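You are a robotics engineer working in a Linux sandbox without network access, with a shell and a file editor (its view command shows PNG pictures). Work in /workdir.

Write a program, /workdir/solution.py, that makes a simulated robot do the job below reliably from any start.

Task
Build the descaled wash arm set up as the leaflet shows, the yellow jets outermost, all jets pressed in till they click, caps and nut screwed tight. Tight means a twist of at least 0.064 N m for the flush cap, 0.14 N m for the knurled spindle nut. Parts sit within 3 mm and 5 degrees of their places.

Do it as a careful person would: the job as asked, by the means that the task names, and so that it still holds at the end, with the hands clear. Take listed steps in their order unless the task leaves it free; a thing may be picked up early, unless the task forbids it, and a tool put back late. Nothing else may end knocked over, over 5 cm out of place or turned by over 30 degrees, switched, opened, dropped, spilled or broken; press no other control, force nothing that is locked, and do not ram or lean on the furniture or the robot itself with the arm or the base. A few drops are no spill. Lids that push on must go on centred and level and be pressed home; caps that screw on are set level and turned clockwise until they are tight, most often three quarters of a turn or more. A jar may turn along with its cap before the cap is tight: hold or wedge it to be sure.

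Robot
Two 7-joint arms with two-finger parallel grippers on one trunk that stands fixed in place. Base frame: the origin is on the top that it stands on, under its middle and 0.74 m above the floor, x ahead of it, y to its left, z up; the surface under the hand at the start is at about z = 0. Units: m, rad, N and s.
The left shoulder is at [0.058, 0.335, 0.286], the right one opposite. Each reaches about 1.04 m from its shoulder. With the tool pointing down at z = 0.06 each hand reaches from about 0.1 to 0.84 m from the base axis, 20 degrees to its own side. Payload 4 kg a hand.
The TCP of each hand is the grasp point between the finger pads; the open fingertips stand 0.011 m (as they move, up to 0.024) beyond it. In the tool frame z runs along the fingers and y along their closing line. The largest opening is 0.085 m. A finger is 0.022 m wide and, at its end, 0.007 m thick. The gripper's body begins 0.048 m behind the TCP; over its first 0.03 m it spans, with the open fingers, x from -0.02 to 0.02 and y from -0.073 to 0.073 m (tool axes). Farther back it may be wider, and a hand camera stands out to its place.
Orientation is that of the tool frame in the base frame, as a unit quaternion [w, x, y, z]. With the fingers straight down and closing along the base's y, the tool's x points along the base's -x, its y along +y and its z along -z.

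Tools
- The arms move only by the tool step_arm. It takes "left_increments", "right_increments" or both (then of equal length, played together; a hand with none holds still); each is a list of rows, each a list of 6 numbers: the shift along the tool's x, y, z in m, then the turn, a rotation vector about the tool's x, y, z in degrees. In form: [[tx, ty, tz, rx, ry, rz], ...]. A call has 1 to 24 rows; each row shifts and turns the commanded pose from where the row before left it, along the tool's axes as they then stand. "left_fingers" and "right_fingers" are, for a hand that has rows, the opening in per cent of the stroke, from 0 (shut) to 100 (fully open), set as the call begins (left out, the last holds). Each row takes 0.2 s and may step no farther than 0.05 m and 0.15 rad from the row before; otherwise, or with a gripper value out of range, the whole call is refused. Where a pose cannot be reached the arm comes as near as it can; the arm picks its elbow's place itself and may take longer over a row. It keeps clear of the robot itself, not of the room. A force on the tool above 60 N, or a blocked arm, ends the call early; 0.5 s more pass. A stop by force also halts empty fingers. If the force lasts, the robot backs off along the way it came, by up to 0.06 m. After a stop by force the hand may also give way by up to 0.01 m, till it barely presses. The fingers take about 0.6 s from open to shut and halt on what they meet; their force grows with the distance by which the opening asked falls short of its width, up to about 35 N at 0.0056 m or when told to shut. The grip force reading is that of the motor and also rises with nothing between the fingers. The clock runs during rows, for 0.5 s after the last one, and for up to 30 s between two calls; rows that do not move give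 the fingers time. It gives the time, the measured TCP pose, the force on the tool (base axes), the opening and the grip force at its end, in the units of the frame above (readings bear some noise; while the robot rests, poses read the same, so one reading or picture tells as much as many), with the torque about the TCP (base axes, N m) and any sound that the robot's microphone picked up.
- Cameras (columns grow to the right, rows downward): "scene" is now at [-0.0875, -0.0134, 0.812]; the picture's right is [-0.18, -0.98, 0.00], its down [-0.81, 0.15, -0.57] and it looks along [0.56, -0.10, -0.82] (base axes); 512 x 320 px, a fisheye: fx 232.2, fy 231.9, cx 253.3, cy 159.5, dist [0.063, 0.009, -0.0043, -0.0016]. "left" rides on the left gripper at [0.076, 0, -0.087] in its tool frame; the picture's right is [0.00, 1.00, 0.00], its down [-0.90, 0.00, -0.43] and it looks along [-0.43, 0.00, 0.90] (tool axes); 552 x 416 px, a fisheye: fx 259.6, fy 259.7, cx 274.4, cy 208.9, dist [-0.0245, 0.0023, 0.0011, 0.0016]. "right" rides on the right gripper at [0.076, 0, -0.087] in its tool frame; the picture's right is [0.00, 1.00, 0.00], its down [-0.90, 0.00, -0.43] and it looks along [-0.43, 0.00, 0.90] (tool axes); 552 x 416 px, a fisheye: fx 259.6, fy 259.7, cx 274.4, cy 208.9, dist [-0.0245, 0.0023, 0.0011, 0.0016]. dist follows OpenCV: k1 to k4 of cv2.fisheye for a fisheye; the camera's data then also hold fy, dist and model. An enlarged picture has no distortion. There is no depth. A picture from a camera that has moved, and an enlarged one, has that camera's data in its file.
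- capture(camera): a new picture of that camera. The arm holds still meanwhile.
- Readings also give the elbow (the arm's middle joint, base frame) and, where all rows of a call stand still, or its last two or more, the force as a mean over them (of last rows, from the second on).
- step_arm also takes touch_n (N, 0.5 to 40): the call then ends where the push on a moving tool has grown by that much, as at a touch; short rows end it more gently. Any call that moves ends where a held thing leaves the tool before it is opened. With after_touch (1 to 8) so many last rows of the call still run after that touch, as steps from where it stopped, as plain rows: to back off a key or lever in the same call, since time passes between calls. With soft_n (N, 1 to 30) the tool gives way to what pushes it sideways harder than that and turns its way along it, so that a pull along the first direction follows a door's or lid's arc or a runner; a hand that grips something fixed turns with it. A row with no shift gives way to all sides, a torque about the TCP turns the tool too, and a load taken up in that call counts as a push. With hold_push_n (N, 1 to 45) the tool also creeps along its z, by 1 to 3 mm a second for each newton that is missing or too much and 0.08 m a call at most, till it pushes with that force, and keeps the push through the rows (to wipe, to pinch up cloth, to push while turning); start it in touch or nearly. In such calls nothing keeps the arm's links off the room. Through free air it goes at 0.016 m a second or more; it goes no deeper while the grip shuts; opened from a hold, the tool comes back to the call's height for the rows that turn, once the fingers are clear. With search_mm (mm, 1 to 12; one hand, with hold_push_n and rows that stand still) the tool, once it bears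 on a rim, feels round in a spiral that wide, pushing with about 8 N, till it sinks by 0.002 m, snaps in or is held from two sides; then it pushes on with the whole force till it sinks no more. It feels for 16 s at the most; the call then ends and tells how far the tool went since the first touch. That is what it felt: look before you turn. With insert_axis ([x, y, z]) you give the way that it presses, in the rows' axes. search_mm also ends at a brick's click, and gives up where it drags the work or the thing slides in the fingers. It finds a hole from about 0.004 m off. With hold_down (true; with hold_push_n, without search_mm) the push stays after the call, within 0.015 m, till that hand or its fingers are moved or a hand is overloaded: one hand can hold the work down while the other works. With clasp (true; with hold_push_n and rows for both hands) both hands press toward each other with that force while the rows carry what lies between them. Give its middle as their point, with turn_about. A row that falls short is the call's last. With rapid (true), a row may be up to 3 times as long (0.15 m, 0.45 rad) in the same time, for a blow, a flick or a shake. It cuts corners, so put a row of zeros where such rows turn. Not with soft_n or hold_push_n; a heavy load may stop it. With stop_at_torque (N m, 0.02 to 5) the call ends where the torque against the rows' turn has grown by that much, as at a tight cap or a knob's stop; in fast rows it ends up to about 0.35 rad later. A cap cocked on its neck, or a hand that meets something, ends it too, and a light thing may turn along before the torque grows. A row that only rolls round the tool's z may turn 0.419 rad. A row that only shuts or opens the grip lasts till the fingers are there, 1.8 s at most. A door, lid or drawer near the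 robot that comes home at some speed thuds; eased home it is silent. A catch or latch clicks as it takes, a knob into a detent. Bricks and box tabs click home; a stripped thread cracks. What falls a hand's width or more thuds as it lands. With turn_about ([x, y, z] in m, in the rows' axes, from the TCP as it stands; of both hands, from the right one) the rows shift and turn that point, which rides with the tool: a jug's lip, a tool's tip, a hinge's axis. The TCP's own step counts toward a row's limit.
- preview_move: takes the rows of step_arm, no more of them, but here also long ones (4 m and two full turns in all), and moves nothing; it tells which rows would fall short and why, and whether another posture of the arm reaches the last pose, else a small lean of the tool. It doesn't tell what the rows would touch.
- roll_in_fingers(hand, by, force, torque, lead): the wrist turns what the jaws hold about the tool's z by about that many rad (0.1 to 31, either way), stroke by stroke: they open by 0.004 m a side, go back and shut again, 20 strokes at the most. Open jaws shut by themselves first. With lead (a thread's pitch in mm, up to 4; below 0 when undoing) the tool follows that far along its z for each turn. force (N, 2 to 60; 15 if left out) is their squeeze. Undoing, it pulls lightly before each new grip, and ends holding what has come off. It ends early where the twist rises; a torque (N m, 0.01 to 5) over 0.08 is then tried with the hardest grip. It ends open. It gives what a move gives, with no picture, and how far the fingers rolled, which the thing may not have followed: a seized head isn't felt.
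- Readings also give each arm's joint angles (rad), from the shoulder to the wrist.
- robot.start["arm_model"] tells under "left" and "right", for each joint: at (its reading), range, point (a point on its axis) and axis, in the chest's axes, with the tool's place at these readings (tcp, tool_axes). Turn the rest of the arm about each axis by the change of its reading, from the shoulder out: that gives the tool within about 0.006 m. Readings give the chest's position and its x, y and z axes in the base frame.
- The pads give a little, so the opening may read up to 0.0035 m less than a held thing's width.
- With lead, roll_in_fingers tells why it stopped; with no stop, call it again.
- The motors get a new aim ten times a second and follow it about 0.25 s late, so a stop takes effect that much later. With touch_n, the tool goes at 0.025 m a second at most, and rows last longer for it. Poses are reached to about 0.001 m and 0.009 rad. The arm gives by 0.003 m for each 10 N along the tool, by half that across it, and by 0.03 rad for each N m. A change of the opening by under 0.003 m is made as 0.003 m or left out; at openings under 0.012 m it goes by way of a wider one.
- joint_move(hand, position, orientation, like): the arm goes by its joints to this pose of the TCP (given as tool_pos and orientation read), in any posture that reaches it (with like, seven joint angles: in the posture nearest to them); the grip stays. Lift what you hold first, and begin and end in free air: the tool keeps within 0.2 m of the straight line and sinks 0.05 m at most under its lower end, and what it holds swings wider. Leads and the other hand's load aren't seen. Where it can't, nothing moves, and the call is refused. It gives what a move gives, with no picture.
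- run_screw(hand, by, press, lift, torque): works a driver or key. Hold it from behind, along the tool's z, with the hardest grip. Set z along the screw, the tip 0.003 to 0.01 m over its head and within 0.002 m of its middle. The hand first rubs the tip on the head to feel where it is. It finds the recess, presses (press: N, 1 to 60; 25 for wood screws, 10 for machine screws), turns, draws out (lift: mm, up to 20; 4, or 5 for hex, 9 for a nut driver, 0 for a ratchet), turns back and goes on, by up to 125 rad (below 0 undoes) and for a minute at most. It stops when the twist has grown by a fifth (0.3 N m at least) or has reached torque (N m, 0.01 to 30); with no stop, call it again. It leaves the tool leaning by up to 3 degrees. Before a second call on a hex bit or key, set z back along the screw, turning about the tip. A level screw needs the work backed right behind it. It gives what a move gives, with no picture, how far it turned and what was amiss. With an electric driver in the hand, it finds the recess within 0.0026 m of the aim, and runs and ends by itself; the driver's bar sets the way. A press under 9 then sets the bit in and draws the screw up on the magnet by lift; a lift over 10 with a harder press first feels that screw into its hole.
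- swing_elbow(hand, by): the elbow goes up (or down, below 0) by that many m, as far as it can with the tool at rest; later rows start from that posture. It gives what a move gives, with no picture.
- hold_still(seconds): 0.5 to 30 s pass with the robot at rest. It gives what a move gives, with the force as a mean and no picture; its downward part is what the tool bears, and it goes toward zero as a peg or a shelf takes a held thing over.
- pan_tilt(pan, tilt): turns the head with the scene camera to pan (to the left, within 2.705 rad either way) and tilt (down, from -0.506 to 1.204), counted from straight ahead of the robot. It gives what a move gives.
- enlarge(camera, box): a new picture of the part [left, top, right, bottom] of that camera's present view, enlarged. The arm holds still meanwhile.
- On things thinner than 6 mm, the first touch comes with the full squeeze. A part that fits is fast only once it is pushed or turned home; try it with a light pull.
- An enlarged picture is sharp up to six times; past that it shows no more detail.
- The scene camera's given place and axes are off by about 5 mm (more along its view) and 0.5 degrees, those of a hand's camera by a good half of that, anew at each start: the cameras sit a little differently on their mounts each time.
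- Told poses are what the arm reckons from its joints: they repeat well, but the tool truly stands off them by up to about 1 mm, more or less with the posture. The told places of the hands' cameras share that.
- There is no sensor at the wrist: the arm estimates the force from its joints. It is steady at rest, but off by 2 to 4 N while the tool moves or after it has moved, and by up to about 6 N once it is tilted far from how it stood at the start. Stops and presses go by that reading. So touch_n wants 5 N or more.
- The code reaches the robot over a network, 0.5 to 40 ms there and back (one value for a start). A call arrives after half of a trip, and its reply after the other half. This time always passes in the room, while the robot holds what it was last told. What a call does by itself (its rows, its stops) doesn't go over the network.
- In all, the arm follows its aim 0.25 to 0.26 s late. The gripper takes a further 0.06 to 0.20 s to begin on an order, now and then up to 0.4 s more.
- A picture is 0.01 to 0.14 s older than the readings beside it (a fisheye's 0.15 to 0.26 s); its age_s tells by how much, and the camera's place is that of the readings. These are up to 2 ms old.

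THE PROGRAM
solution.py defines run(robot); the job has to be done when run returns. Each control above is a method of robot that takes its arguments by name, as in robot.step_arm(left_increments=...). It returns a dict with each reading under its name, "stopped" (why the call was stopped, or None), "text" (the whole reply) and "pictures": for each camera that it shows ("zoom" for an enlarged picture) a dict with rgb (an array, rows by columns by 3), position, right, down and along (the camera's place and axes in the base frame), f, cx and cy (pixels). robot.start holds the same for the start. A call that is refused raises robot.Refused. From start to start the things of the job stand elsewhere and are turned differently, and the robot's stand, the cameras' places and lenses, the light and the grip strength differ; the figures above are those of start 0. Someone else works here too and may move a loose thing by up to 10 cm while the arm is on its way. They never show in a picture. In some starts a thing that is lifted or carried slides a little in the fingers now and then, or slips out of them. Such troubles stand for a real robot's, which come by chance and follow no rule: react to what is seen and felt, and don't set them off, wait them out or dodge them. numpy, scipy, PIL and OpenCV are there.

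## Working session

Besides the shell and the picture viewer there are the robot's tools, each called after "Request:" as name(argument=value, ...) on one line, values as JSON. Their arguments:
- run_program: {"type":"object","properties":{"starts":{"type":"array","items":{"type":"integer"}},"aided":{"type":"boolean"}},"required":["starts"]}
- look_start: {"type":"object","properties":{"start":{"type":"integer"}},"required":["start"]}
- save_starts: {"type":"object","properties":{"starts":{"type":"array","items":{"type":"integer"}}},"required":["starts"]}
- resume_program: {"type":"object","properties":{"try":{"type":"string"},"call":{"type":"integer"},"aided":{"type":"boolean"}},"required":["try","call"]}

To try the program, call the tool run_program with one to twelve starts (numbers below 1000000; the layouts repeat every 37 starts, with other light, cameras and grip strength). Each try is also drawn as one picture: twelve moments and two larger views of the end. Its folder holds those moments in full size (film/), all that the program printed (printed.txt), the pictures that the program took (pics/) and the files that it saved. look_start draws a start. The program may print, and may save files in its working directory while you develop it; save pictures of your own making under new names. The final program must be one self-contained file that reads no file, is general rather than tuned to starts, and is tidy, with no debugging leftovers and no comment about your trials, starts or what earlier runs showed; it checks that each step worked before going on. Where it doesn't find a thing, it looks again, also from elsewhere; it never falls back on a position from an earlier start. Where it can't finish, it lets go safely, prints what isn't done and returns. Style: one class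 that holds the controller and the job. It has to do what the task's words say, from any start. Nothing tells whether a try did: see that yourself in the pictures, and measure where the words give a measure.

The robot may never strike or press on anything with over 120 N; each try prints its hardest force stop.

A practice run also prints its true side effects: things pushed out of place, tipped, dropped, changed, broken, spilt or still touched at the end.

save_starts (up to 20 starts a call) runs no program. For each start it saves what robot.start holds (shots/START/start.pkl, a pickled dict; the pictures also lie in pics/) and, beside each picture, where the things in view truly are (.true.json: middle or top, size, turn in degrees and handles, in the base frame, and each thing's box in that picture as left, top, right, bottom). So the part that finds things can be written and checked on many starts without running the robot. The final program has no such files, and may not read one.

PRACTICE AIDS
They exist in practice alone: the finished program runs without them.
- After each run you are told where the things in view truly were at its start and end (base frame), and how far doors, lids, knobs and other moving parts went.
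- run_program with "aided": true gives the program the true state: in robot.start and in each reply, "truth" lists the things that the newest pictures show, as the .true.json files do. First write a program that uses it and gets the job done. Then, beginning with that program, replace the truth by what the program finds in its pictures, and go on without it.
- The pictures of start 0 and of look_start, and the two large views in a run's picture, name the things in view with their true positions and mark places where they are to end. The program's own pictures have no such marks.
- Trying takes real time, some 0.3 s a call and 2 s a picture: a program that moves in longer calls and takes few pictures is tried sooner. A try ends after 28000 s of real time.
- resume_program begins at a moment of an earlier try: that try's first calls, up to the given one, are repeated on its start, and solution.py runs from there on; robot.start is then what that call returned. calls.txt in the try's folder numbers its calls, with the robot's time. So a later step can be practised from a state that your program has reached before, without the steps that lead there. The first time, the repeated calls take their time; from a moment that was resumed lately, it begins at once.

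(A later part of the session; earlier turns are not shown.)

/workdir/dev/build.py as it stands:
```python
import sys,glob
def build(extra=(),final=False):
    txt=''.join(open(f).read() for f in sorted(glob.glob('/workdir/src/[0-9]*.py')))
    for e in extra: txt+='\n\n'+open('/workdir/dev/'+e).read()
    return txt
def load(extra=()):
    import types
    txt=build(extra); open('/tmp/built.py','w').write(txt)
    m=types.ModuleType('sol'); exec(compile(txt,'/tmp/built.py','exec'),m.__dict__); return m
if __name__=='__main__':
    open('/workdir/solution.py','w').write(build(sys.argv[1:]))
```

```bash
cd /workdir; grep -n "" runs/039_start96/log.txt | grep -E "\[(9[7-9][0-9]|100[0-9]|101[0-9])" | cut -c1-400 | head -50; cat src/30_move.py
```

```text
192:[982 1738]    hover fit 0.86 [120] [-0.37  0.14 -0.04] gap 27.5
193:[983 1738] REFUSED joint_move it found no way there; nothing moved
194:[990 1746]    grip sup 0.75 v[121] 1 moved [-1.02  0.69  0.13] [ 0.02 -0.4  -0.  ] (-3.6 162.1 92.1|0.00 0.01 1.00 y74.69) TRUE (-3.3 163.6 92.0|0.01 -0.02 1.00 y-70.02)[0.092, 0.11]
195:[993 1749]    base 0.70 (0.2 -0.0 38.1|0.00 0.00 1.00 y0.09) spin (-0.0 178.0 58.1|0.00 0.00 1.00 y74.95)
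196:[994 1750]    lower to 72.0 left -0.8 (-0.9 178.0 71.2|0.00 -0.00 1.00 y74.79) F [1.1 0.  1.4] 
197:[997 1753]    lower to 65.0 left 0.5 (-0.3 177.6 65.5|0.00 -0.00 1.00 y74.85) F [ 1.4  0.5 -0.5] 
198:[998 1755]    lower to 57.0 left 5.4 (-0.1 177.4 62.4|-0.00 0.00 1.00 y74.85) F [2.5 0.4 0.1] stop
199:[999 1757] STEP STOP step_arm stopped in row 4 (right hand): the arm was blocked (arm near the robot's body); the commanded pose is now the measured one
200:[999 1757]    step_arm None stopped in row 4 (right hand): the arm was blocked (arm near the robot (-0.0 179.1 89.3|0.00 0.00 -1.00 y26.11) F [ 1.3  0.6 -0.1] M [-0.21, 0.04, -0.01] q [-1.38 -0.91 -2.16  1.55 -0.81  1.12 -0.14]
201:[1008 1832]    roll_in_fingers 9.564  (-1.0 177.5 86.6|-0.00 0.00 -1.00 y-22.75) F [1.8 0.7 0.2] M [-0.25, 0.15, 0.11] q [-1.84 -0.71 -3.02  1.59 -0.11  0.85  1.61]
202:[1009 1848]    roll_in_fingers 1.99 the twist at the wrist rose to the torque asked for (-0.6 176.7 85.2|0.00 0.00 -1.00 y-89.61) F [ 1.1  0.1 -0.6] M [-0.09, 0.04, 0.02] q [-1.57 -0.78 -2.56  1.58 -0.5   0.94  0.76]
203:[1010 1860]    roll_in_fingers 0.035 the twist at the wrist rose to the torque asked for (-0.2 176.8 85.3|0.00 0.00 -1.00 y83.82) F [0.1 0.4 1.1] M [-0.03, -0.02, 0.0] q [-1.54 -0.79 -2.51  1.58 -0.54  0.95  0.67]
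204:[1011 1871]    roll_in_fingers 0.035 the twist at the wrist rose to the torque asked for (-0.2 177.1 85.3|0.00 0.00 -1.00 y78.05) F [0.7 0.6 0. ] M [-0.14, -0.06, -0.07] q [-1.52 -0.8  -2.47  1.57 -0.57  0.97  0.6 ]
205:[1014 1875] tightened True

    # ---- Moving

    def leg_postures(self, start, end):
        levers = (600, 700, 500, 600, 330, 350, 200 if self.held and self.held.part.kind in BARS else 90)
        return np.linspace(start, end, 3 + int(np.linalg.norm((end - start) * levers) / 14))

    def route(self, hand, goal, detour=False):
        """Postures that lead to the goal along straight joint moves, clear of everything. detour: not the plain way."""
        start, solids = self.joints(hand), self.solids()
        ends = np.array([start, goal])
        (end_centres, end_gaps), end_poses = self.travel_gaps(hand, ends, solids), self.chain(hand, ends)[0]

        def free(postures, margin):
            centres, gaps = self.travel_gaps(hand, postures, solids)
            relief = end_gaps - 3 + 0.12 * np.linalg.norm(centres[:, None] - end_centres, axis=3)
            return (gaps > np.minimum(margin, relief.min(axis=1))).all(axis=1)

        tries = ((28, 0, 0), (28, 40, 0.15), (20, 120, 0.4), (12, 300, 0.8), (6, 500, 1.3))
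        for margin, count, spread in tries[2 * detour:]:
            shares = np.append([0, 0, 1, 1], self.random.uniform(-0.05, 1.05, count))[:, None]
            nodes = start + shares * (goal - start)
            nodes[4:] += self.random.normal(0, spread, (count, 7))
            poses = self.chain(hand, nodes)[0]
            poses[:, 2, 3] = np.maximum(poses[:, 2, 3], end_poses[:, 2, 3].min()) + np.append(
                [50, 120, 50, 120], self.random.uniform(0, 150 + 200 * spread, count))
            for _ in range(2):
                nodes = self.follow(hand, nodes, poses)[0]
            nodes[4::4, 1] = 0
            nodes = np.vstack([nodes] + [ends * (1, 0, 1, bend, 1, bend, 1) for bend in (1, 0.5, 0.15) if count > 100])
            nodes = nodes[(self.slack(hand, nodes).min(axis=1) > 0.1) & ~self.droops(hand, nodes)]
            nodes = np.vstack([ends, nodes[free(nodes, margin + 3)]])
            heights = self.chain(hand, nodes)[0][:, 2, 3]
            costs = self.joint_distance(nodes[:, None], nodes) + 0.3 + (0.004 if self.held else 0) * heights
            costs[0, 1] += 9 * detour
            checked = set()
            while len(checked) < 60 + count:
                before = dijkstra(costs, indices=0, return_predecessors=True)[1]
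                if before[1] < 0:
                    break
                path = [1]
                while path[0]:
                    path.insert(0, before[path[0]])
                for a, b in zip(path, path[1:]):
                    if (a, b) not in checked:
                        checked.add((a, b))
                        leg = self.leg_postures(nodes[a], nodes[b])
                        if (not (free(leg[::4], margin).all() and free(leg, margin).all())
                                or self.droops(hand, np.array(self.split_leg(hand, nodes[a], nodes[b]))).any()):
                            costs[a, b] = costs[b, a] = np.inf
                            break
                else:
                    return [posture for a, b in zip(path, path[1:])
                            for posture in self.split_leg(hand, nodes[a], nodes[b])]
        return None

    def split_leg(self, hand, start, end):
        """Cuts a joint move into pieces along which the tool stays near the straight line."""
        tips = self.chain(hand, np.linspace(start, end, 15))[0][:, :3, 3]
        if (np.abs(end - start).max() < 1.9 and segment_distance(tips, tips[0], tips[-1]).max() < 120
                and tips[:, 2].min() > tips[[0, -1], 2].min() - 25):
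            return [end]
        middle = (start + end) / 2
        return self.split_leg(hand, start, middle) + self.split_leg(hand, middle, end)

    def travel(self, hand, goal):
        """Takes the arm to a posture through free air."""
        self.make_way(hand, goal)
        for attempt in range(5):
            path = self.route(hand, goal, attempt > 1)
            if path is None:
                break
            if all(self.joint_leg(hand, posture) for posture in path):
                return
            if self.held:
                self.check_held()
        raise Trouble(f'the {hand} arm finds no way')

    def joint_leg(self, hand, posture, halvings=2):
        """One straight joint move, in pieces if it is refused; tells whether it ends in the posture."""
        pose = self.chain(hand, posture[None])[0][0]
        x, y, z, w = Rotation.from_matrix(pose[:3, :3]).as_quat().tolist()
        try:
            reply = self.call('joint_move', hand=hand, position=((pose[:3, 3] + self.offsets[hand]) / 1000).tolist(),
                              orientation=[w, x, y, z], like=posture.tolist())
        except self.robot.Refused:
            pieces = np.linspace(self.joints(hand), posture, 3)[1:]
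            return (halvings > 0 and not self.droops(hand, pieces).any()
                    and all(self.joint_leg(hand, piece, halvings - 1) for piece in pieces))
        return not reply['stopped'] and np.abs(self.joints(hand) - posture).max() < 0.45

    def make_way(self, hand, goal):
        """Parks the other arm if it is near the way to a posture."""
        leg = np.linspace(self.joints(hand), goal, 12)
        poses, places, _ = self.chain(hand, leg)
        points = np.concatenate([places[:, 3:], poses[:, None, :3, 3]], axis=1)
        other = HANDS[hand == 'left']
        if self.parked != other and any((segment_distance(points, start, end) < radius + 280).any()
                                        for start, end, radius in self.capsules(other)[2:]):
            self.park(other)
        if self.parked == hand:
            self.parked = None

    def park(self, hand):
        """Takes an arm up and away from the work."""
        now, solids = self.joints(hand), self.solids()
        goals = np.array([(swing, lean, twist, 1.3, 0, 1.6, roll) for swing in np.arange(-2.7, 2.8, 0.3)
                          for lean in (-0.3, 0, 0.3) for twist in np.arange(-2.4, 2.5, 0.4)
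                          for roll in [np.clip(now[6], -2.5, 2.5)]])
        poses, places, _ = self.chain(hand, goals)
        rivals = [self.arms[HANDS[hand == 'left']].base, self.plate[:3, 3]]
        distance = sum(np.minimum(np.linalg.norm((points - rival)[:, :2], axis=1), 750)
                       for points in (poses[:, :3, 3], places[:, 3]) for rival in rivals)
        gaps = [self.travel_gaps(hand, each, solids)[1].min(axis=1) for each in np.linspace(now, goals, 8)[2:]]
        costs = 0.3 * self.joint_distance(goals, now) - distance / 150 + 0.8 * (np.min(gaps, axis=0) < 10)
        costs += np.where(gaps[-1] < 34, np.inf, self.posture_costs(hand, goals, solids))
        for goal in goals[np.argsort(costs)[:16:5]]:
            path = self.route(hand, goal)
            if path and all(self.joint_leg(hand, posture) for posture in path):
                self.parked = hand
                return

    def glide(self, hand, goal, stride=20.0, opening=None, **options):
        """Moves the tool straight to a pose, stride mm a row; gives the reason if the move is stopped."""
        start = self.tool(hand)
        shift = goal[:3, 3] - start[:3, 3]
        turn = Rotation.from_matrix(start[:3, :3].T @ goal[:3, :3]).as_rotvec(degrees=True)
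        count = max(1, math.ceil(max(np.linalg.norm(shift) / stride, np.linalg.norm(turn) / min(stride, 6))))
        rows = [np.append(shift @ (start @ turned(turn, k / count))[:3, :3] / 1000, turn) / count for k in range(count)]
        for k in range(0, count, 24):
            stopped = self.step(hand, rows[k:k + 24], opening, **options)['stopped']
            if stopped:
                return stopped
        return None

    def step(self, hand, rows, opening=None, **options):
        if opening is not None:
            options[hand + '_fingers'] = float(np.clip(100 * opening / FULL_OPENING, 0, 100))
        return self.call('step_arm', **{hand + '_increments': np.asarray(rows, float).tolist()}, **options)

    def set_fingers(self, hand, opening):
        return self.step(hand, np.zeros((3, 6)), opening)

    def settle(self, hand, goal):
        """Moves the tool to a pose in free air and takes out what is left of the error."""
        for _ in range(3):
            error = np.linalg.inv(self.tool(hand)) @ goal
            if np.linalg.norm(error[:3, 3]) < 0.35 and Rotation.from_matrix(error[:3, :3]).magnitude() < 0.006:
                return
            if self.glide(hand, goal):
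                raise Trouble(f'the {hand} hand was stopped')
        if np.linalg.norm(self.tool(hand)[:3, 3] - goal[:3, 3]) > 2:
            raise Trouble(f'the {hand} hand falls short')
```

```bash
cd /workdir; cat src/60_hand.py
```

```text
    # ---- Taking and setting down

    def sink(self, hand, depth, stride, touch=8):
        """Lowers the tool by depth or till it touches something; gives the way that is left."""
        goal = raised(self.tool(hand), -depth)
        if depth > 0:
            self.glide(hand, goal, stride, touch_n=touch)
        return self.tool(hand)[2, 3] - goal[2, 3]

    def rise(self, hand, height, stride=12):
        """Lifts the tool straight up to a height."""
        for _ in range(3):
            if self.tool(hand)[2, 3] < height - 2:
                self.glide(hand, raised(self.tool(hand), height - self.tool(hand)[2, 3]), stride)

    def approach(self, way):
        self.attempt = way
        self.travel(way.hand, way.posture)

    def withdraw(self, way):
        """Opens the fingers and goes back up."""
        self.set_fingers(way.hand, way.opening)
        self.rise(way.hand, self.tool(way.hand)[2, 3] + 15, 4)
        self.rise(way.hand, way.pose[2, 3] + way.rise)

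    def held_pose(self):
        return self.tool(self.held.hand) @ np.linalg.inv(self.held.grip)

    def take(self, part, way):
        """Checks that a part still lies as planned, grips it and lifts it."""
        hand, bar = way.hand, part.kind in BARS
        self.approach(way)
        self.set_fingers(hand, FULL_OPENING)
        view = self.zoom(hand, way.pose[:3, 3], 260 if bar else 90)
        found = self.fit(part.kind, part.pose, [view], (0.8, 0.8, 0.4) + (0.3 if bar else 1.5,) * 3, 2.5,
                         solids=self.solids(part))
        if found.support < 0.4 and not part.doubted:
            part.doubted = True
            self.locate(part)
            raise Trouble(f'the {part.kind} may have moved')
        change = found.pose @ np.linalg.inv(part.pose) if found.support >= 0.4 else np.eye(4)
        goal, part.doubted = change @ way.pose, False
        self.set_fingers(hand, way.opening)
        stopped = self.glide(hand, raised(goal, 22), 5, touch_n=12)
        if not stopped:
            self.settle(hand, raised(goal, 22))
        if stopped or self.sink(hand, 22, 2.5, 10) > 2.5:
            self.withdraw(way)
            self.locate(part)
            raise Trouble(f'the fingers met something beside the {part.kind}')
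        self.set_fingers(hand, 0)
        pinched = way.grip.style[0] == 'pinch'
        if not (-14 if pinched else -3.5) < self.opening(hand) - way.grip.width < 1.5:
            self.withdraw(way)
            self.locate(part)
            raise Trouble(f'the fingers missed the {part.kind}')
        grip = np.linalg.inv(change @ way.grip.spin) @ self.tool(hand)
        grip[:3, 3] += grip[:3, 1] * ((way.grip.hold - grip)[:3, 3] @ grip[:3, 1])
        self.held = Record(hand=hand, part=part, grip=grip, width=self.opening(hand), pinched=pinched)
        self.glide(hand, raised(self.tool(hand), 10), 2.5)
        self.rise(hand, goal[2, 3] + way.rise)
        self.check_held()

    def check_held(self):
        """Makes sure that the fingers are not empty."""
        held = self.held
        if (12 if held.pinched else held.width - 4) < self.opening(held.hand) < held.width + 4:
            held.part.pose = self.held_pose()
            return
        self.held = None
        self.rise(held.hand, SPINDLE_TOP + 50)
        self.lose(held.part, self.tool(held.hand)[:3, 3])
        raise Trouble(f'the {held.part.kind} slipped out of the fingers')

    def gauge_grip(self, view):
        """Measures how the held part lies in the fingers. It is more apt to slide in them than to turn."""
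        part, tool = self.held.part, self.tool(self.held.hand)
        bar, best = part.kind in BARS, Record(support=0)
        for turn, z, x in itertools.product((0, -4, 4) if bar else (0, -12, 12), (0, 4), (0, -4, 4)):
            if best.support < (0.5 if bar else 0.6):
                start = tool @ frame((x, 0, z)) @ turned(EY, turn) @ np.linalg.inv(self.held.grip)
                found = self.fit(part.kind, start, [view], (1.6, 1.2, 1.6, 0.7, 4 if turn else 1, 0.7), 2.5,
                                 tool[:3, :3])
                found.support -= 0.05 * any((x, z)) + 0.15 * bool(turn)
                best = max(best, found, key=lambda fit: fit.support)
        if best.support > 0.35:
            self.held.grip, part.pose = np.linalg.inv(best.pose) @ tool, best.pose

    def over(self, way, height):
        """The tool's pose with the held part over its place and its foot at a height."""
        return raised(way.spin @ self.held.grip, height - way.spin[2, 3])

    def hand_clear(self, *poses):
        fingers, body = self.hand_gaps(np.array(poses), self.held.width, self.solids())
        return fingers.min() > -1.5 and body.min() > -3

    def sidestep(self, way, rim):
        """A tool pose over the held part's place from which the camera sees that place past the part."""
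        pose, kind = self.over(way, rim + 25), self.held.part.kind
        ahead = unit(pose[:3, 1 if kind in BARS else 0] * (1, 1, 0))
        for shift in (55, -55) if kind in BARS else (0, 15, 25, 35, 45):
            aside = frame(-shift * ahead) @ pose
            solids = self.part_solids(kind, aside @ np.linalg.inv(self.held.grip))
            if self.hand_clear(raised(aside, -5)) and not self.hidden(
                    (aside @ CAMERA)[None, :3, 3], np.append(way.spin[:2, 3], rim), solids, 4.0)[0]:
                return aside
        return pose

    def aim(self, way, rim, base=None):
        """From over its place, measures the held part and the base that it goes on in one and the same picture."""
        part = self.held.part
        for _ in range(2):
            before = self.held.grip
            self.settle(way.hand, self.sidestep(way, rim) if base else self.over(way, rim + 25))
            self.check_held()
            centre = (self.middle(part) + (*way.spin[:2, 3], rim)) / 2
            view = self.zoom(way.hand, centre, 220 if part.kind in BARS else 100)
            self.gauge_grip(view)
            if not self.hand_clear(self.over(way, rim + 25), way.spin @ self.held.grip):
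                raise Trouble(f'the {part.kind} has shifted in the fingers')
            if np.linalg.norm((before - self.held.grip)[:3, 3]) < 4:
                break
        if base:
            found = self.fit(base.kind, base.pose, [view], (1, 1, 0.4, 0, 0, 0.1), 2.5,
                             solids=self.solids_of(self.parts, [base]))
            if found.support > 0.3:
                way.spin = found.pose @ np.linalg.inv(way.base) @ way.spin
                way.base = found.pose
        self.settle(way.hand, self.over(way, rim + 25))

    def lower(self, way, height, stride):
        """Lowers the held part's foot to a height; gives the way that is left."""
        left = self.sink(way.hand, self.held_pose()[2, 3] - height, stride)
        self.check_held()
        return left

    def release(self, way):
        self.held.part.pose, self.held = self.held_pose(), None
        self.withdraw(way)

    def set_aside(self, way):
        """Sets the held part down on the table."""
        part = self.held.part
        self.approach(way)
        if self.held.pinched:
            self.settle(way.hand, self.over(way, way.spin[2, 3] + 25))
        else:
            self.aim(way, way.spin[2, 3])
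        self.lower(way, way.spin[2, 3] + 5, 4)
        self.lower(way, way.spin[2, 3] - 1, 1)
        self.release(way)
        self.locate(part)

    def feel_in(self, hand):
        """Feels round for the hole while the held part bears on a rim."""
        down = self.tool(hand)[2, :3] * -1
        self.step(hand, np.zeros((4, 6)), hold_push_n=9, search_mm=4, insert_axis=down.tolist())

    def pass_rim(self, way, rim, depth):
        """Lowers the held part past a rim until its foot is so deep in; tells whether it got there."""
        if self.held_pose()[2, 3] > rim + 7:
            for _ in range(3):
                if self.lower(way, rim + 5, 5) < 2:
                    break
                self.glide(way.hand, raised(self.tool(way.hand), 2), 2)
            if rim == CRADLE_TOP or rim == way.rim:
                self.settle(way.hand, self.over(way, rim + 5))
        if self.lower(way, rim - depth, 1.2) > 1.5:
            self.feel_in(way.hand)
            self.check_held()
            self.lower(way, rim - depth, 1.2)
        return self.held_pose()[2, 3] < rim - depth + 1.5

    def insert(self, way, rims, base):
        """Brings the held part to its place and lowers it past rims, given as height and depth."""
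        self.approach(way)
        way.base, way.rim = base.pose, rims[0][0]
        for _ in range(4):
            self.aim(way, way.rim, base)
            if all(self.pass_rim(way, *rim) for rim in rims):
                return
            self.glide(way.hand, raised(self.tool(way.hand), way.rim + 25 - self.held_pose()[2, 3]), 6)
        raise Trouble(f'the {self.held.part.kind} does not go in')

    def handiest(self, ways, task):
        if not ways:
            raise Trouble(f'no hand can {task}')
        return min(ways, key=lambda way: way.cost + 0.3 * self.joint_distance(way.posture, self.joints(way.hand))
                   + (way.hand == self.parked))

    def press(self, part, goal):
        """Presses a jet or a bush home with the fingertips; tells whether it clicked or took the whole force."""
        opening, limit = (16, 42) if part.kind == 'bush' else (0, 50)
        top = carry(goal, SHAPES[part.kind].height * UP)
        way = self.handiest(self.press_ways(top, opening, (0, 25), self.solids(part), SPINDLE_TOP + 50),
                            f'press the {part.kind}')
        self.approach(way)
        self.set_fingers(way.hand, opening)
        self.settle(way.hand, raised(way.pose, self.middle(part)[2] - top[2] + SHAPES[part.kind].height / 2 + 8))
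        idle, home = self.force(way.hand)[2], False
        while not home and self.tool(way.hand)[2, 3] > way.pose[2, 3] - 5:
            reply = self.step(way.hand, [np.append(-0.0018 * self.tool(way.hand)[2, :3], (0, 0, 0))])
            home = 'snap' in reply['text'] or 'click' in reply['text'] or self.force(way.hand)[2] - idle > limit
            if reply['stopped'] and 'left the tool' not in reply['stopped']:
                break
        self.rise(way.hand, self.tool(way.hand)[2, 3] + 20, 4)
        self.rise(way.hand, way.pose[2, 3] + way.rise)
        part.pose = goal
        return home

    def straddle(self, part, goal, grips, above):
        """Brings open fingers down round a part that sits so far above its place; gives the way."""
        way = self.handiest(self.put_ways(HANDS, part.kind, [goal], grips, self.solids(part), goal[2, 3] + 50),
                            f'turn the {part.kind}')
        self.approach(way)
        self.set_fingers(way.hand, way.opening)
        self.settle(way.hand, raised(way.pose, above + 25))
        if self.sink(way.hand, 25, 2.5, 10) > 2.5:
            self.withdraw(way)
            self.locate(part, fitted=True)
            raise Trouble(f'the fingers met something beside the {part.kind}')
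        return way

    def tighten(self, part, goal):
        """Screws a cap or the nut down; tells whether it then withstands the twist, twice."""
        above = np.clip(part.pose[2, 3] - goal[2, 3], 1, STARTED[part.kind]) + 1
        way = self.straddle(part, goal, self.fitting_grips(part.kind, goal)[:2], above)
        rolled, angle, tight = [], 2 * math.pi * (above + 2) / PITCHES[part.kind], False
        while not tight and len(rolled) < 12 and sum(rolled) < angle - 0.5:
            reply = self.call('roll_in_fingers', hand=way.hand, by=min(angle - sum(rolled), 25), force=20,
                              torque=TWISTS[part.kind], lead=PITCHES[part.kind])
            rolled.append(reply['fingers rolled'])
            tight = len(rolled) > 1 and max(rolled[-2:]) < 0.15
        self.withdraw(way)
        part.pose = goal
        return tight

    def swing_back(self, part, goal):
        """Turns a wash arm into line by closing the fingers over its place."""
        grips = [Record(hold=grip.hold, width=60) for grip in self.fitting_grips(part.kind, goal)]
        way = self.straddle(part, goal, grips, 1)
        self.set_fingers(way.hand, 2 * BARS[part.kind].side)
        self.withdraw(way)
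```

```bash
cd /workdir; cat src/70_job.py
```

```text
    # ---- The job

    def free_places(self, part, hand):
        """Poses in which a part can be set down on the open table near it, handy for a hand or for both."""
        places = table_grid(self.plate, (-180, 261), (-460, 461), 20, 0).reshape(-1, 3)
        built = block(self.plate, (-75, 75), (-230, 230), (0, 100))
        solids = [solid for solid in self.solids(part) if solid.high[2] > 1] + [built]
        if part.kind in BARS:
            poses = (frame(places[:, None], self.plate[:3, :3]) @ turned(UP, np.arange(0, 180, 30))).reshape(-1, 4, 4)
        else:
            poses = frame(places)
        spheres = self.part_spheres(part.kind)
        centres = carry(poses, spheres[:, :3])
        gaps = np.minimum(sphere_gaps(centres * (1, 1, 0.2), spheres[:, 3], solids, 45.0),
                          carry(np.linalg.inv(self.plate), centres)[..., 0] - TABLE_EDGE - 60).min(axis=1)
        places, found = poses[:, :3, 3], []
        costs = np.where(gaps < 12, np.inf, np.linalg.norm(places - part.pose[:3, 3], axis=1) / 250 - gaps / 15)
        for hands in ([hand], HANDS) * 3:
            totals = costs + sum(((np.linalg.norm((places - self.arms[each].base)[:, :2], axis=1) - 480) / 150) ** 4
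                                 for each in hands)
            if np.isfinite(totals.min()):
                found.append(poses[np.argmin(totals)])
                costs[np.linalg.norm(places - found[-1][:3, 3], axis=1) < 70] = np.inf
        return found

    def fitting_grips(self, kind, pose):
        """The grips with which a part can be set on its place."""
        slants = (0,) if kind in TWISTS else (0, 22, 32) if kind in BARS else (0, 25, 35, 45, 55, 64)
        poses = [pose]
        if kind in SHAPES and SHAPES[kind].symmetric:
            poses.append(pose @ frame(SHAPES[kind].height * UP) @ turned(EX, 180))
        return [grip for pose in poses for grip in self.grips(kind, pose, slants, True)]

    def plan_fitting(self, part, goal):
        """Ways to take a part and to set it on its place, or None."""
        solids = self.solids(part)
        picks = self.pick_ways(self.fitting_grips(part.kind, part.pose), solids)
        return self.best_pair(part.kind, picks, [goal], solids, self.rim(part.kind, goal) + 35)

    @staticmethod
    def rim(kind, goal):
        """The height of a part's foot at which it first meets what it goes on."""
        return goal[2, 3] + 9 if kind == 'cap' or 'jet' in kind else SPINDLE_TOP

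    def stances(self, part, hand):
        """Lists of poses in which to lay a part aside: the right way up, or else lying."""
        places = self.free_places(part, hand)
        stances = [places] if 'jet' not in part.kind or part.pose[2, 2] > 0.7 else []
        if part.kind in SHAPES:
            lying = frame((-SHAPES[part.kind].height / 2, 0, SHAPES[part.kind].radius)) @ turned(EY, 90)
            stances.append([place @ turned(UP, yaw) @ lying for place in places for yaw in range(0, 360, 30)])
        return stances if places else []

    def ready_poses(self, part, poses):
        """Of a list of like poses, the best from which a part can go straight to the next place for its kind."""
        kind, solids, options = part.kind, self.solids(part), []
        goal = next(self.goal(y, z) for each, y, z in STEPS[self.done:] if each == kind)
        grips = self.styles(sorted(self.fitting_grips(kind, poses[0]), key=lambda grip: grip.cost))
        for hand in HANDS:
            puts = {way.grip.style: way for way in reversed(
                self.put_ways([hand], kind, [goal], grips.values(), solids, self.rim(kind, goal) + 35))}
            options += [(way.cost + way.grip.cost + puts[way.grip.style].cost, way.goal) for way in self.put_ways(
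                [hand], kind, poses, [grips[style] for style in puts], solids, 70)]
        return [poses[k] for k in {k for cost, k in options if cost < min(options)[0] + 1.2}]

    def loose_picks(self, part, solids):
        """Yields lists of ways to take a part in any manner, the surer ones first."""
        slants = (0, 22) if part.kind in BARS else range(0, 181, 15)
        yield self.pick_ways(self.grips(part.kind, part.pose, slants, False), solids)
        if abs(part.pose[2, 2]) < 0.7:
            yield self.pick_ways(self.pinches(part.kind, part.pose), solids)

    def plan_aside(self, part):
        """Ways to take a part and to lay it where it is easy to take, or None."""
        solids = self.solids(part)
        for picks in filter(None, self.loose_picks(part, solids)):
            stances = self.stances(part, picks[0].hand)
            for poses in itertools.chain((self.ready_poses(part, poses) for poses in stances), stances):
                ways = self.best_pair(part.kind, picks, poses, solids, 60)
                if ways:
                    return ways
        return None

    def move_aside(self, part):
        """Lays a part where it is easy to take; tells whether there is a way to."""
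        ways = self.plan_aside(part)
        if ways:
            self.take(part, ways[0])
            self.set_aside(ways[1])
        return bool(ways)

    def make_room(self, place, *but):
        """Moves aside the loose part that is nearest to a place; tells whether there is one."""
        near = [(sphere_gaps(place[None], 0, self.part_solids(part.kind, part.pose), 90.0)[0], k)
                for k, part in enumerate(self.parts) if not part.placed and not any(part is other for other in but)]
        return any(self.move_aside(self.parts[k]) for gap, k in sorted(near) if gap < 90)

    def put_back(self):
        """Lays aside the part that a failed step has left in the hand."""
        hand, part = self.held.hand, self.held.part
        self.check_held()
        self.rise(hand, self.tool(hand)[2, 3] + SPINDLE_TOP + 35 - part.pose[2, 3], 6)
        grip = Record(hold=self.held.grip, width=self.held.width + 1)
        for drop, poses in itertools.product((0, 4, 9, 16), self.stances(part, hand)):
            for way in self.put_ways([hand], part.kind, raised(np.array(poses), drop), [grip], self.solids(), 60)[:1]:
                return self.set_aside(way)
        raise Trouble(f'there is no room for the {part.kind}')

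    def fetch(self, kind, goal):
        """Takes a loose part of a kind so that it can go on its place; gives the way to set it there."""
        self.search([kind])
        for _ in range(5):
            loose = sorted((part for part in self.parts if part.kind == kind and not part.placed),
                           key=lambda part: np.linalg.norm((part.pose - goal)[:3, 3]))
            for part in loose:
                ways = self.plan_fitting(part, goal)
                if ways:
                    self.take(part, ways[0])
                    return ways[1]
            if not self.pick_ways(self.fitting_grips(kind, goal), self.solids(*loose)):
                moved = self.make_room(goal[:3, 3])
            else:
                moved = (any(self.move_aside(part) for part in loose)
                         or any(self.make_room(self.middle(part), part) for part in loose))
            if not moved:
                break
        for part in loose:
            self.locate(part)
        raise Trouble(f'no {kind} is found that a hand can take')

    def clear_plate(self):
        """Moves away what would be in the way of the wash arms, or out of reach beside them."""
        built = [block(self.plate, (-30, 30), (-207, 207), (0, 120))]
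        for part in [part for part in self.parts if not part.placed and part.kind != 'wide arm']:
            spheres = self.part_spheres(part.kind)
            gap = sphere_gaps(carry(part.pose, spheres[:, :3]), spheres[:, 3], built, 90.0).min()
            if gap < 0 or gap < 90 and not any(self.loose_picks(part, self.solids(part) + built)):
                if not self.move_aside(part) and self.make_room(self.middle(part), part):
                    self.move_aside(part)

    def set_on(self, kind, goal):
        """Fetches a part and sets it on its place; a cap or the nut is started on its thread."""
        if kind == 'wide arm':
            self.clear_plate()
        way = self.fetch(kind, goal)
        part, seat, rim = self.held.part, goal[2, 3], self.rim(kind, goal)
        base = Record(kind='plate', pose=self.plate) if rim == SPINDLE_TOP else self.part('wide arm')
        if kind in TWISTS or 'jet' in kind:
            rims = [(rim, 2 if kind in TWISTS else 6)]
        else:
            rims = [(rim, 6), (THREAD_FOOT, 5)] + [(CRADLE_TOP, 8)] * (kind == 'wide arm')
            rims += [(seat + 21, 2) if kind == 'bush' else (seat + 2, 0)]
        self.insert(way, rims, base)
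        self.lower(way, seat - 1, 1)
        if kind in TWISTS:
            turn = np.clip(math.degrees(self.wrist_room(way.hand, self.joints(way.hand)) - 0.3), 8, 120)
            self.step(way.hand, [(0, 0, 0, 0, 0, turn / 8)] * 8, hold_push_n=7, stop_at_torque=TWISTS[kind])
        self.release(way)
        return part

    def install(self, kind, goal):
        """One try at a step of the leaflet. It goes on from where a former try has left the part."""
        part = next((part for part in self.parts if part.kind == kind and not part.placed
                     and self.sits(part, goal, STARTED.get(kind, 2.2))), None) or self.set_on(kind, goal)
        fast = self.press(part, goal) if kind in PRESSED else self.tighten(part, goal) if kind in TWISTS else True
        self.locate(part, fitted=True)
        if not self.sits(part, goal, 2.2):
            raise Trouble(f'the {kind} does not sit right')
        if not fast:
            raise Trouble(f'the {kind} is not fast')
        part.placed = True
        if kind in BARS:
            ahead = unit(part.pose[:3, 1] * (1, 1, 0))
            part.pose = frame((*carry(part.pose, 22 * UP)[:2], goal[2, 3]),
                              np.column_stack([np.cross(ahead, UP), ahead, UP]))

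    @staticmethod
    def sits(part, goal, height):
        """Whether a part is on its place or at most so far above it."""
        error, half = np.linalg.inv(goal) @ part.pose, FIGURES[part.kind].height / 2 * UP
        x, y, z = carry(error, half) - half
        tilt = angle_between(error[:3, 2], UP)
        if part.kind in BARS:
            straight = tilt < 4 and abs(error[0, 1]) < 0.04
        else:
            straight = min(tilt, 180 - tilt if SHAPES[part.kind].symmetric else tilt) < 5
        return straight and math.hypot(x, y) < 2.5 and -2.5 < z < height

    def part(self, kind):
        return next(part for part in self.parts if part.kind == kind)

    def goal(self, y, z):
        """A part's place: on the spindle, or on the wide arm as that lies."""
        arm = next((part.pose for part in self.parts if y and part.placed and part.kind == 'wide arm'), self.plate)
        ahead = arm[:3, 1] * np.sign(arm[:3, 1] @ self.plate[:3, 1])
        return frame((*(arm[:2, 3] + y * ahead[:2]), z), self.plate[:3, :3])

    def check_thin_arm(self):
        """The thin arm turns freely: makes sure that it has stayed in line."""
        part, goal = self.part('thin arm'), self.goal(*next(place for kind, *place in STEPS if kind == 'thin arm'))
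        if not (self.measure(part, 40) and self.sits(part, goal, 2.5)):
            part.pose = goal
            self.swing_back(part, goal)
            raise Trouble('the thin arm was not seen in line')

    def persevere(self, task, tries, action):
        """Carries out an action, trying again in other ways after mishaps."""
        self.setbacks = []
        for _ in range(tries):
            self.attempt = None
            try:
                self.free_hands()
                return action()
            except (Trouble, self.robot.Refused) as trouble:
                print(f'{task}: {trouble}')
                self.setbacks = self.setbacks + [self.attempt] if self.attempt else []
        raise Trouble(f'{task} does not work')

    def free_hands(self):
        """Leaves nothing in the fingers, and both hands above the work."""
        if self.held:
            self.put_back()
        for hand in HANDS:
            self.rise(hand, SPINDLE_TOP + 20)

    def let_go(self):
        """Lowers what may still be held till it touches, opens the fingers and takes both arms away."""
        if self.held:
            hand = self.held.hand
            self.sink(hand, self.held_pose()[2, 3], 4)
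            self.set_fingers(hand, self.opening(hand) + 10)
            self.held = None
        for hand in HANDS:
            self.rise(hand, SPINDLE_TOP + 50)
            self.park(hand)

    def run(self):
        try:
            self.persevere('finding the plate', 2, self.calibrate)
            self.persevere('finding the parts', 2, self.survey)
            for kind, y, z in STEPS:
                self.persevere(f'fitting the {kind}', 10, lambda: self.install(kind, self.goal(y, z)))
                self.done += 1
            self.persevere('lining up the thin arm', 4, self.check_thin_arm)
            print('The wash arm set is built.')
        except Trouble as trouble:
            left = ', '.join(kind for kind, _, _ in STEPS[self.done:])
            print(f'Not done: {trouble}.' + f' Still to be fitted: {left}.' * bool(left))
        finally:
            self.let_go()


def run(robot):
    WashArmJob(robot).run()
```

```bash
cd /workdir; python3 dev/build.py; cmp solution.py dev/final_candidate.py && echo same; python3 -m py_compile solution.py && sed -n 1,60p solution.py; grep -nE "truth|pickle|open\(" solution.py
```

```text
same
"""Builds the wash arm set on its spindle, in the order of the leaflet.

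Lengths are in mm and poses are 4 x 4 matrices in the base frame. A part's frame has its origin in
the middle of its foot and z along its axis; a wash arm's y runs along its bar. The plate's frame
stands on the table under the spindle, with y along the plate and x toward the leaflet.
"""
import itertools
import math
from types import SimpleNamespace as Record

import cv2
import numpy as np
from scipy.optimize import least_squares
from scipy.sparse.csgraph import dijkstra
from scipy.spatial.transform import Rotation

HANDS = ('left', 'right')
EX, EY, UP = np.eye(3)
FULL_OPENING = 85.0
FAR = 60.0  # gaps are not told apart beyond this


def round_shape(profile, circles, band, lowest, bore=0.0, symmetric=False):
    """A round part. profile: (radius, height) from the foot to the top; circles: those that show as edges; band: the
    heights that the pads may hold; lowest: how far down the pads may reach when the part is set on its place."""
    around = np.array([(math.cos(turn), math.sin(turn), 0) for turn in np.arange(16) * math.pi / 8])
    radii, heights = np.transpose(profile)
    core = [0.75 * np.interp(z, heights, radii) * around[::2] + z * UP for z in np.linspace(2, heights[-1] - 2, 4)]
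    return Record(profile=profile, circles=circles, band=band, lowest=lowest, bore=bore, symmetric=symmetric,
                  radius=radii.max(), height=heights[-1], core=np.vstack(core),
                  rings=np.array([radius * around + z * UP for radius, z in profile]))


JET = round_shape([(4, 0), (5, 1.3), (5, 9), (9.5, 9), (9.5, 21), (6, 26)],
                  [(4, 0), (9.5, 9), (9.5, 21), (6, 26), (2.75, 26)], (10, 21), 2.0)
SHAPES = {
    'washer': round_shape([(15.9, 0), (15.9, 8)], [(15.9, 0.2), (15.9, 7.9), (6.45, 0.5), (6.45, 7.5)],
                          (0.5, 7.5), 1.3, bore=6.7, symmetric=True),
    'spacer': round_shape([(15.9, 0), (15.9, 24)], [(15.9, 0.2), (15.9, 23.9), (6.5, 0.7), (6.5, 23.3)],
                          (6, 23.5), 4.0, bore=6.8, symmetric=True),
    'bush': round_shape([(9.55, 0), (9.7, 18), (14.95, 18), (14.95, 27)],
                        [(9.55, 0.2), (14.95, 18.1), (14.95, 26.9), (6.7, 1.2), (6.7, 25.8)],
                        (18, 26.5), 19.0, bore=7.1),
    'cap': round_shape([(14.1, 0), (14.1, 16), (12, 18)], [(14.1, 0.3), (14.1, 16), (12, 18), (8.5, 0)], (3, 16), 3.0),
    'nut': round_shape([(15.9, 0), (15.9, 20), (5, 22)], [(15.9, 0.5), (15.9, 20), (5.5, 0)], (3, 19), 3.0),
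    'red jet': JET,
    'yellow jet': JET,
}
HUES = {'red jet': 'red', 'yellow jet': 'yellow', 'bush': 'yellow', 'spacer': 'green', 'board': 'blue'}

# Wash arms: half length, half width and height of the bar, radius and height of the hub, and the
# studs (ports or nozzles) with their places along the bar, radius and top.
BARS = {
    'wide arm': Record(reach=200, side=18, deck=20, radius=23, height=23, studs=(52, 92, 132, 178), stud=9.5,
                       stud_top=30),
    'thin arm': Record(reach=188, side=8, deck=15, radius=17, height=24, studs=(70, 115, 160), stud=5,
                       stud_top=21),
}
# The blue boards: the stretch of the plate's y in which each is sought, its half length and width, its blocks as
# x and y ranges and top, and its posts as x, y, radius and top.
```

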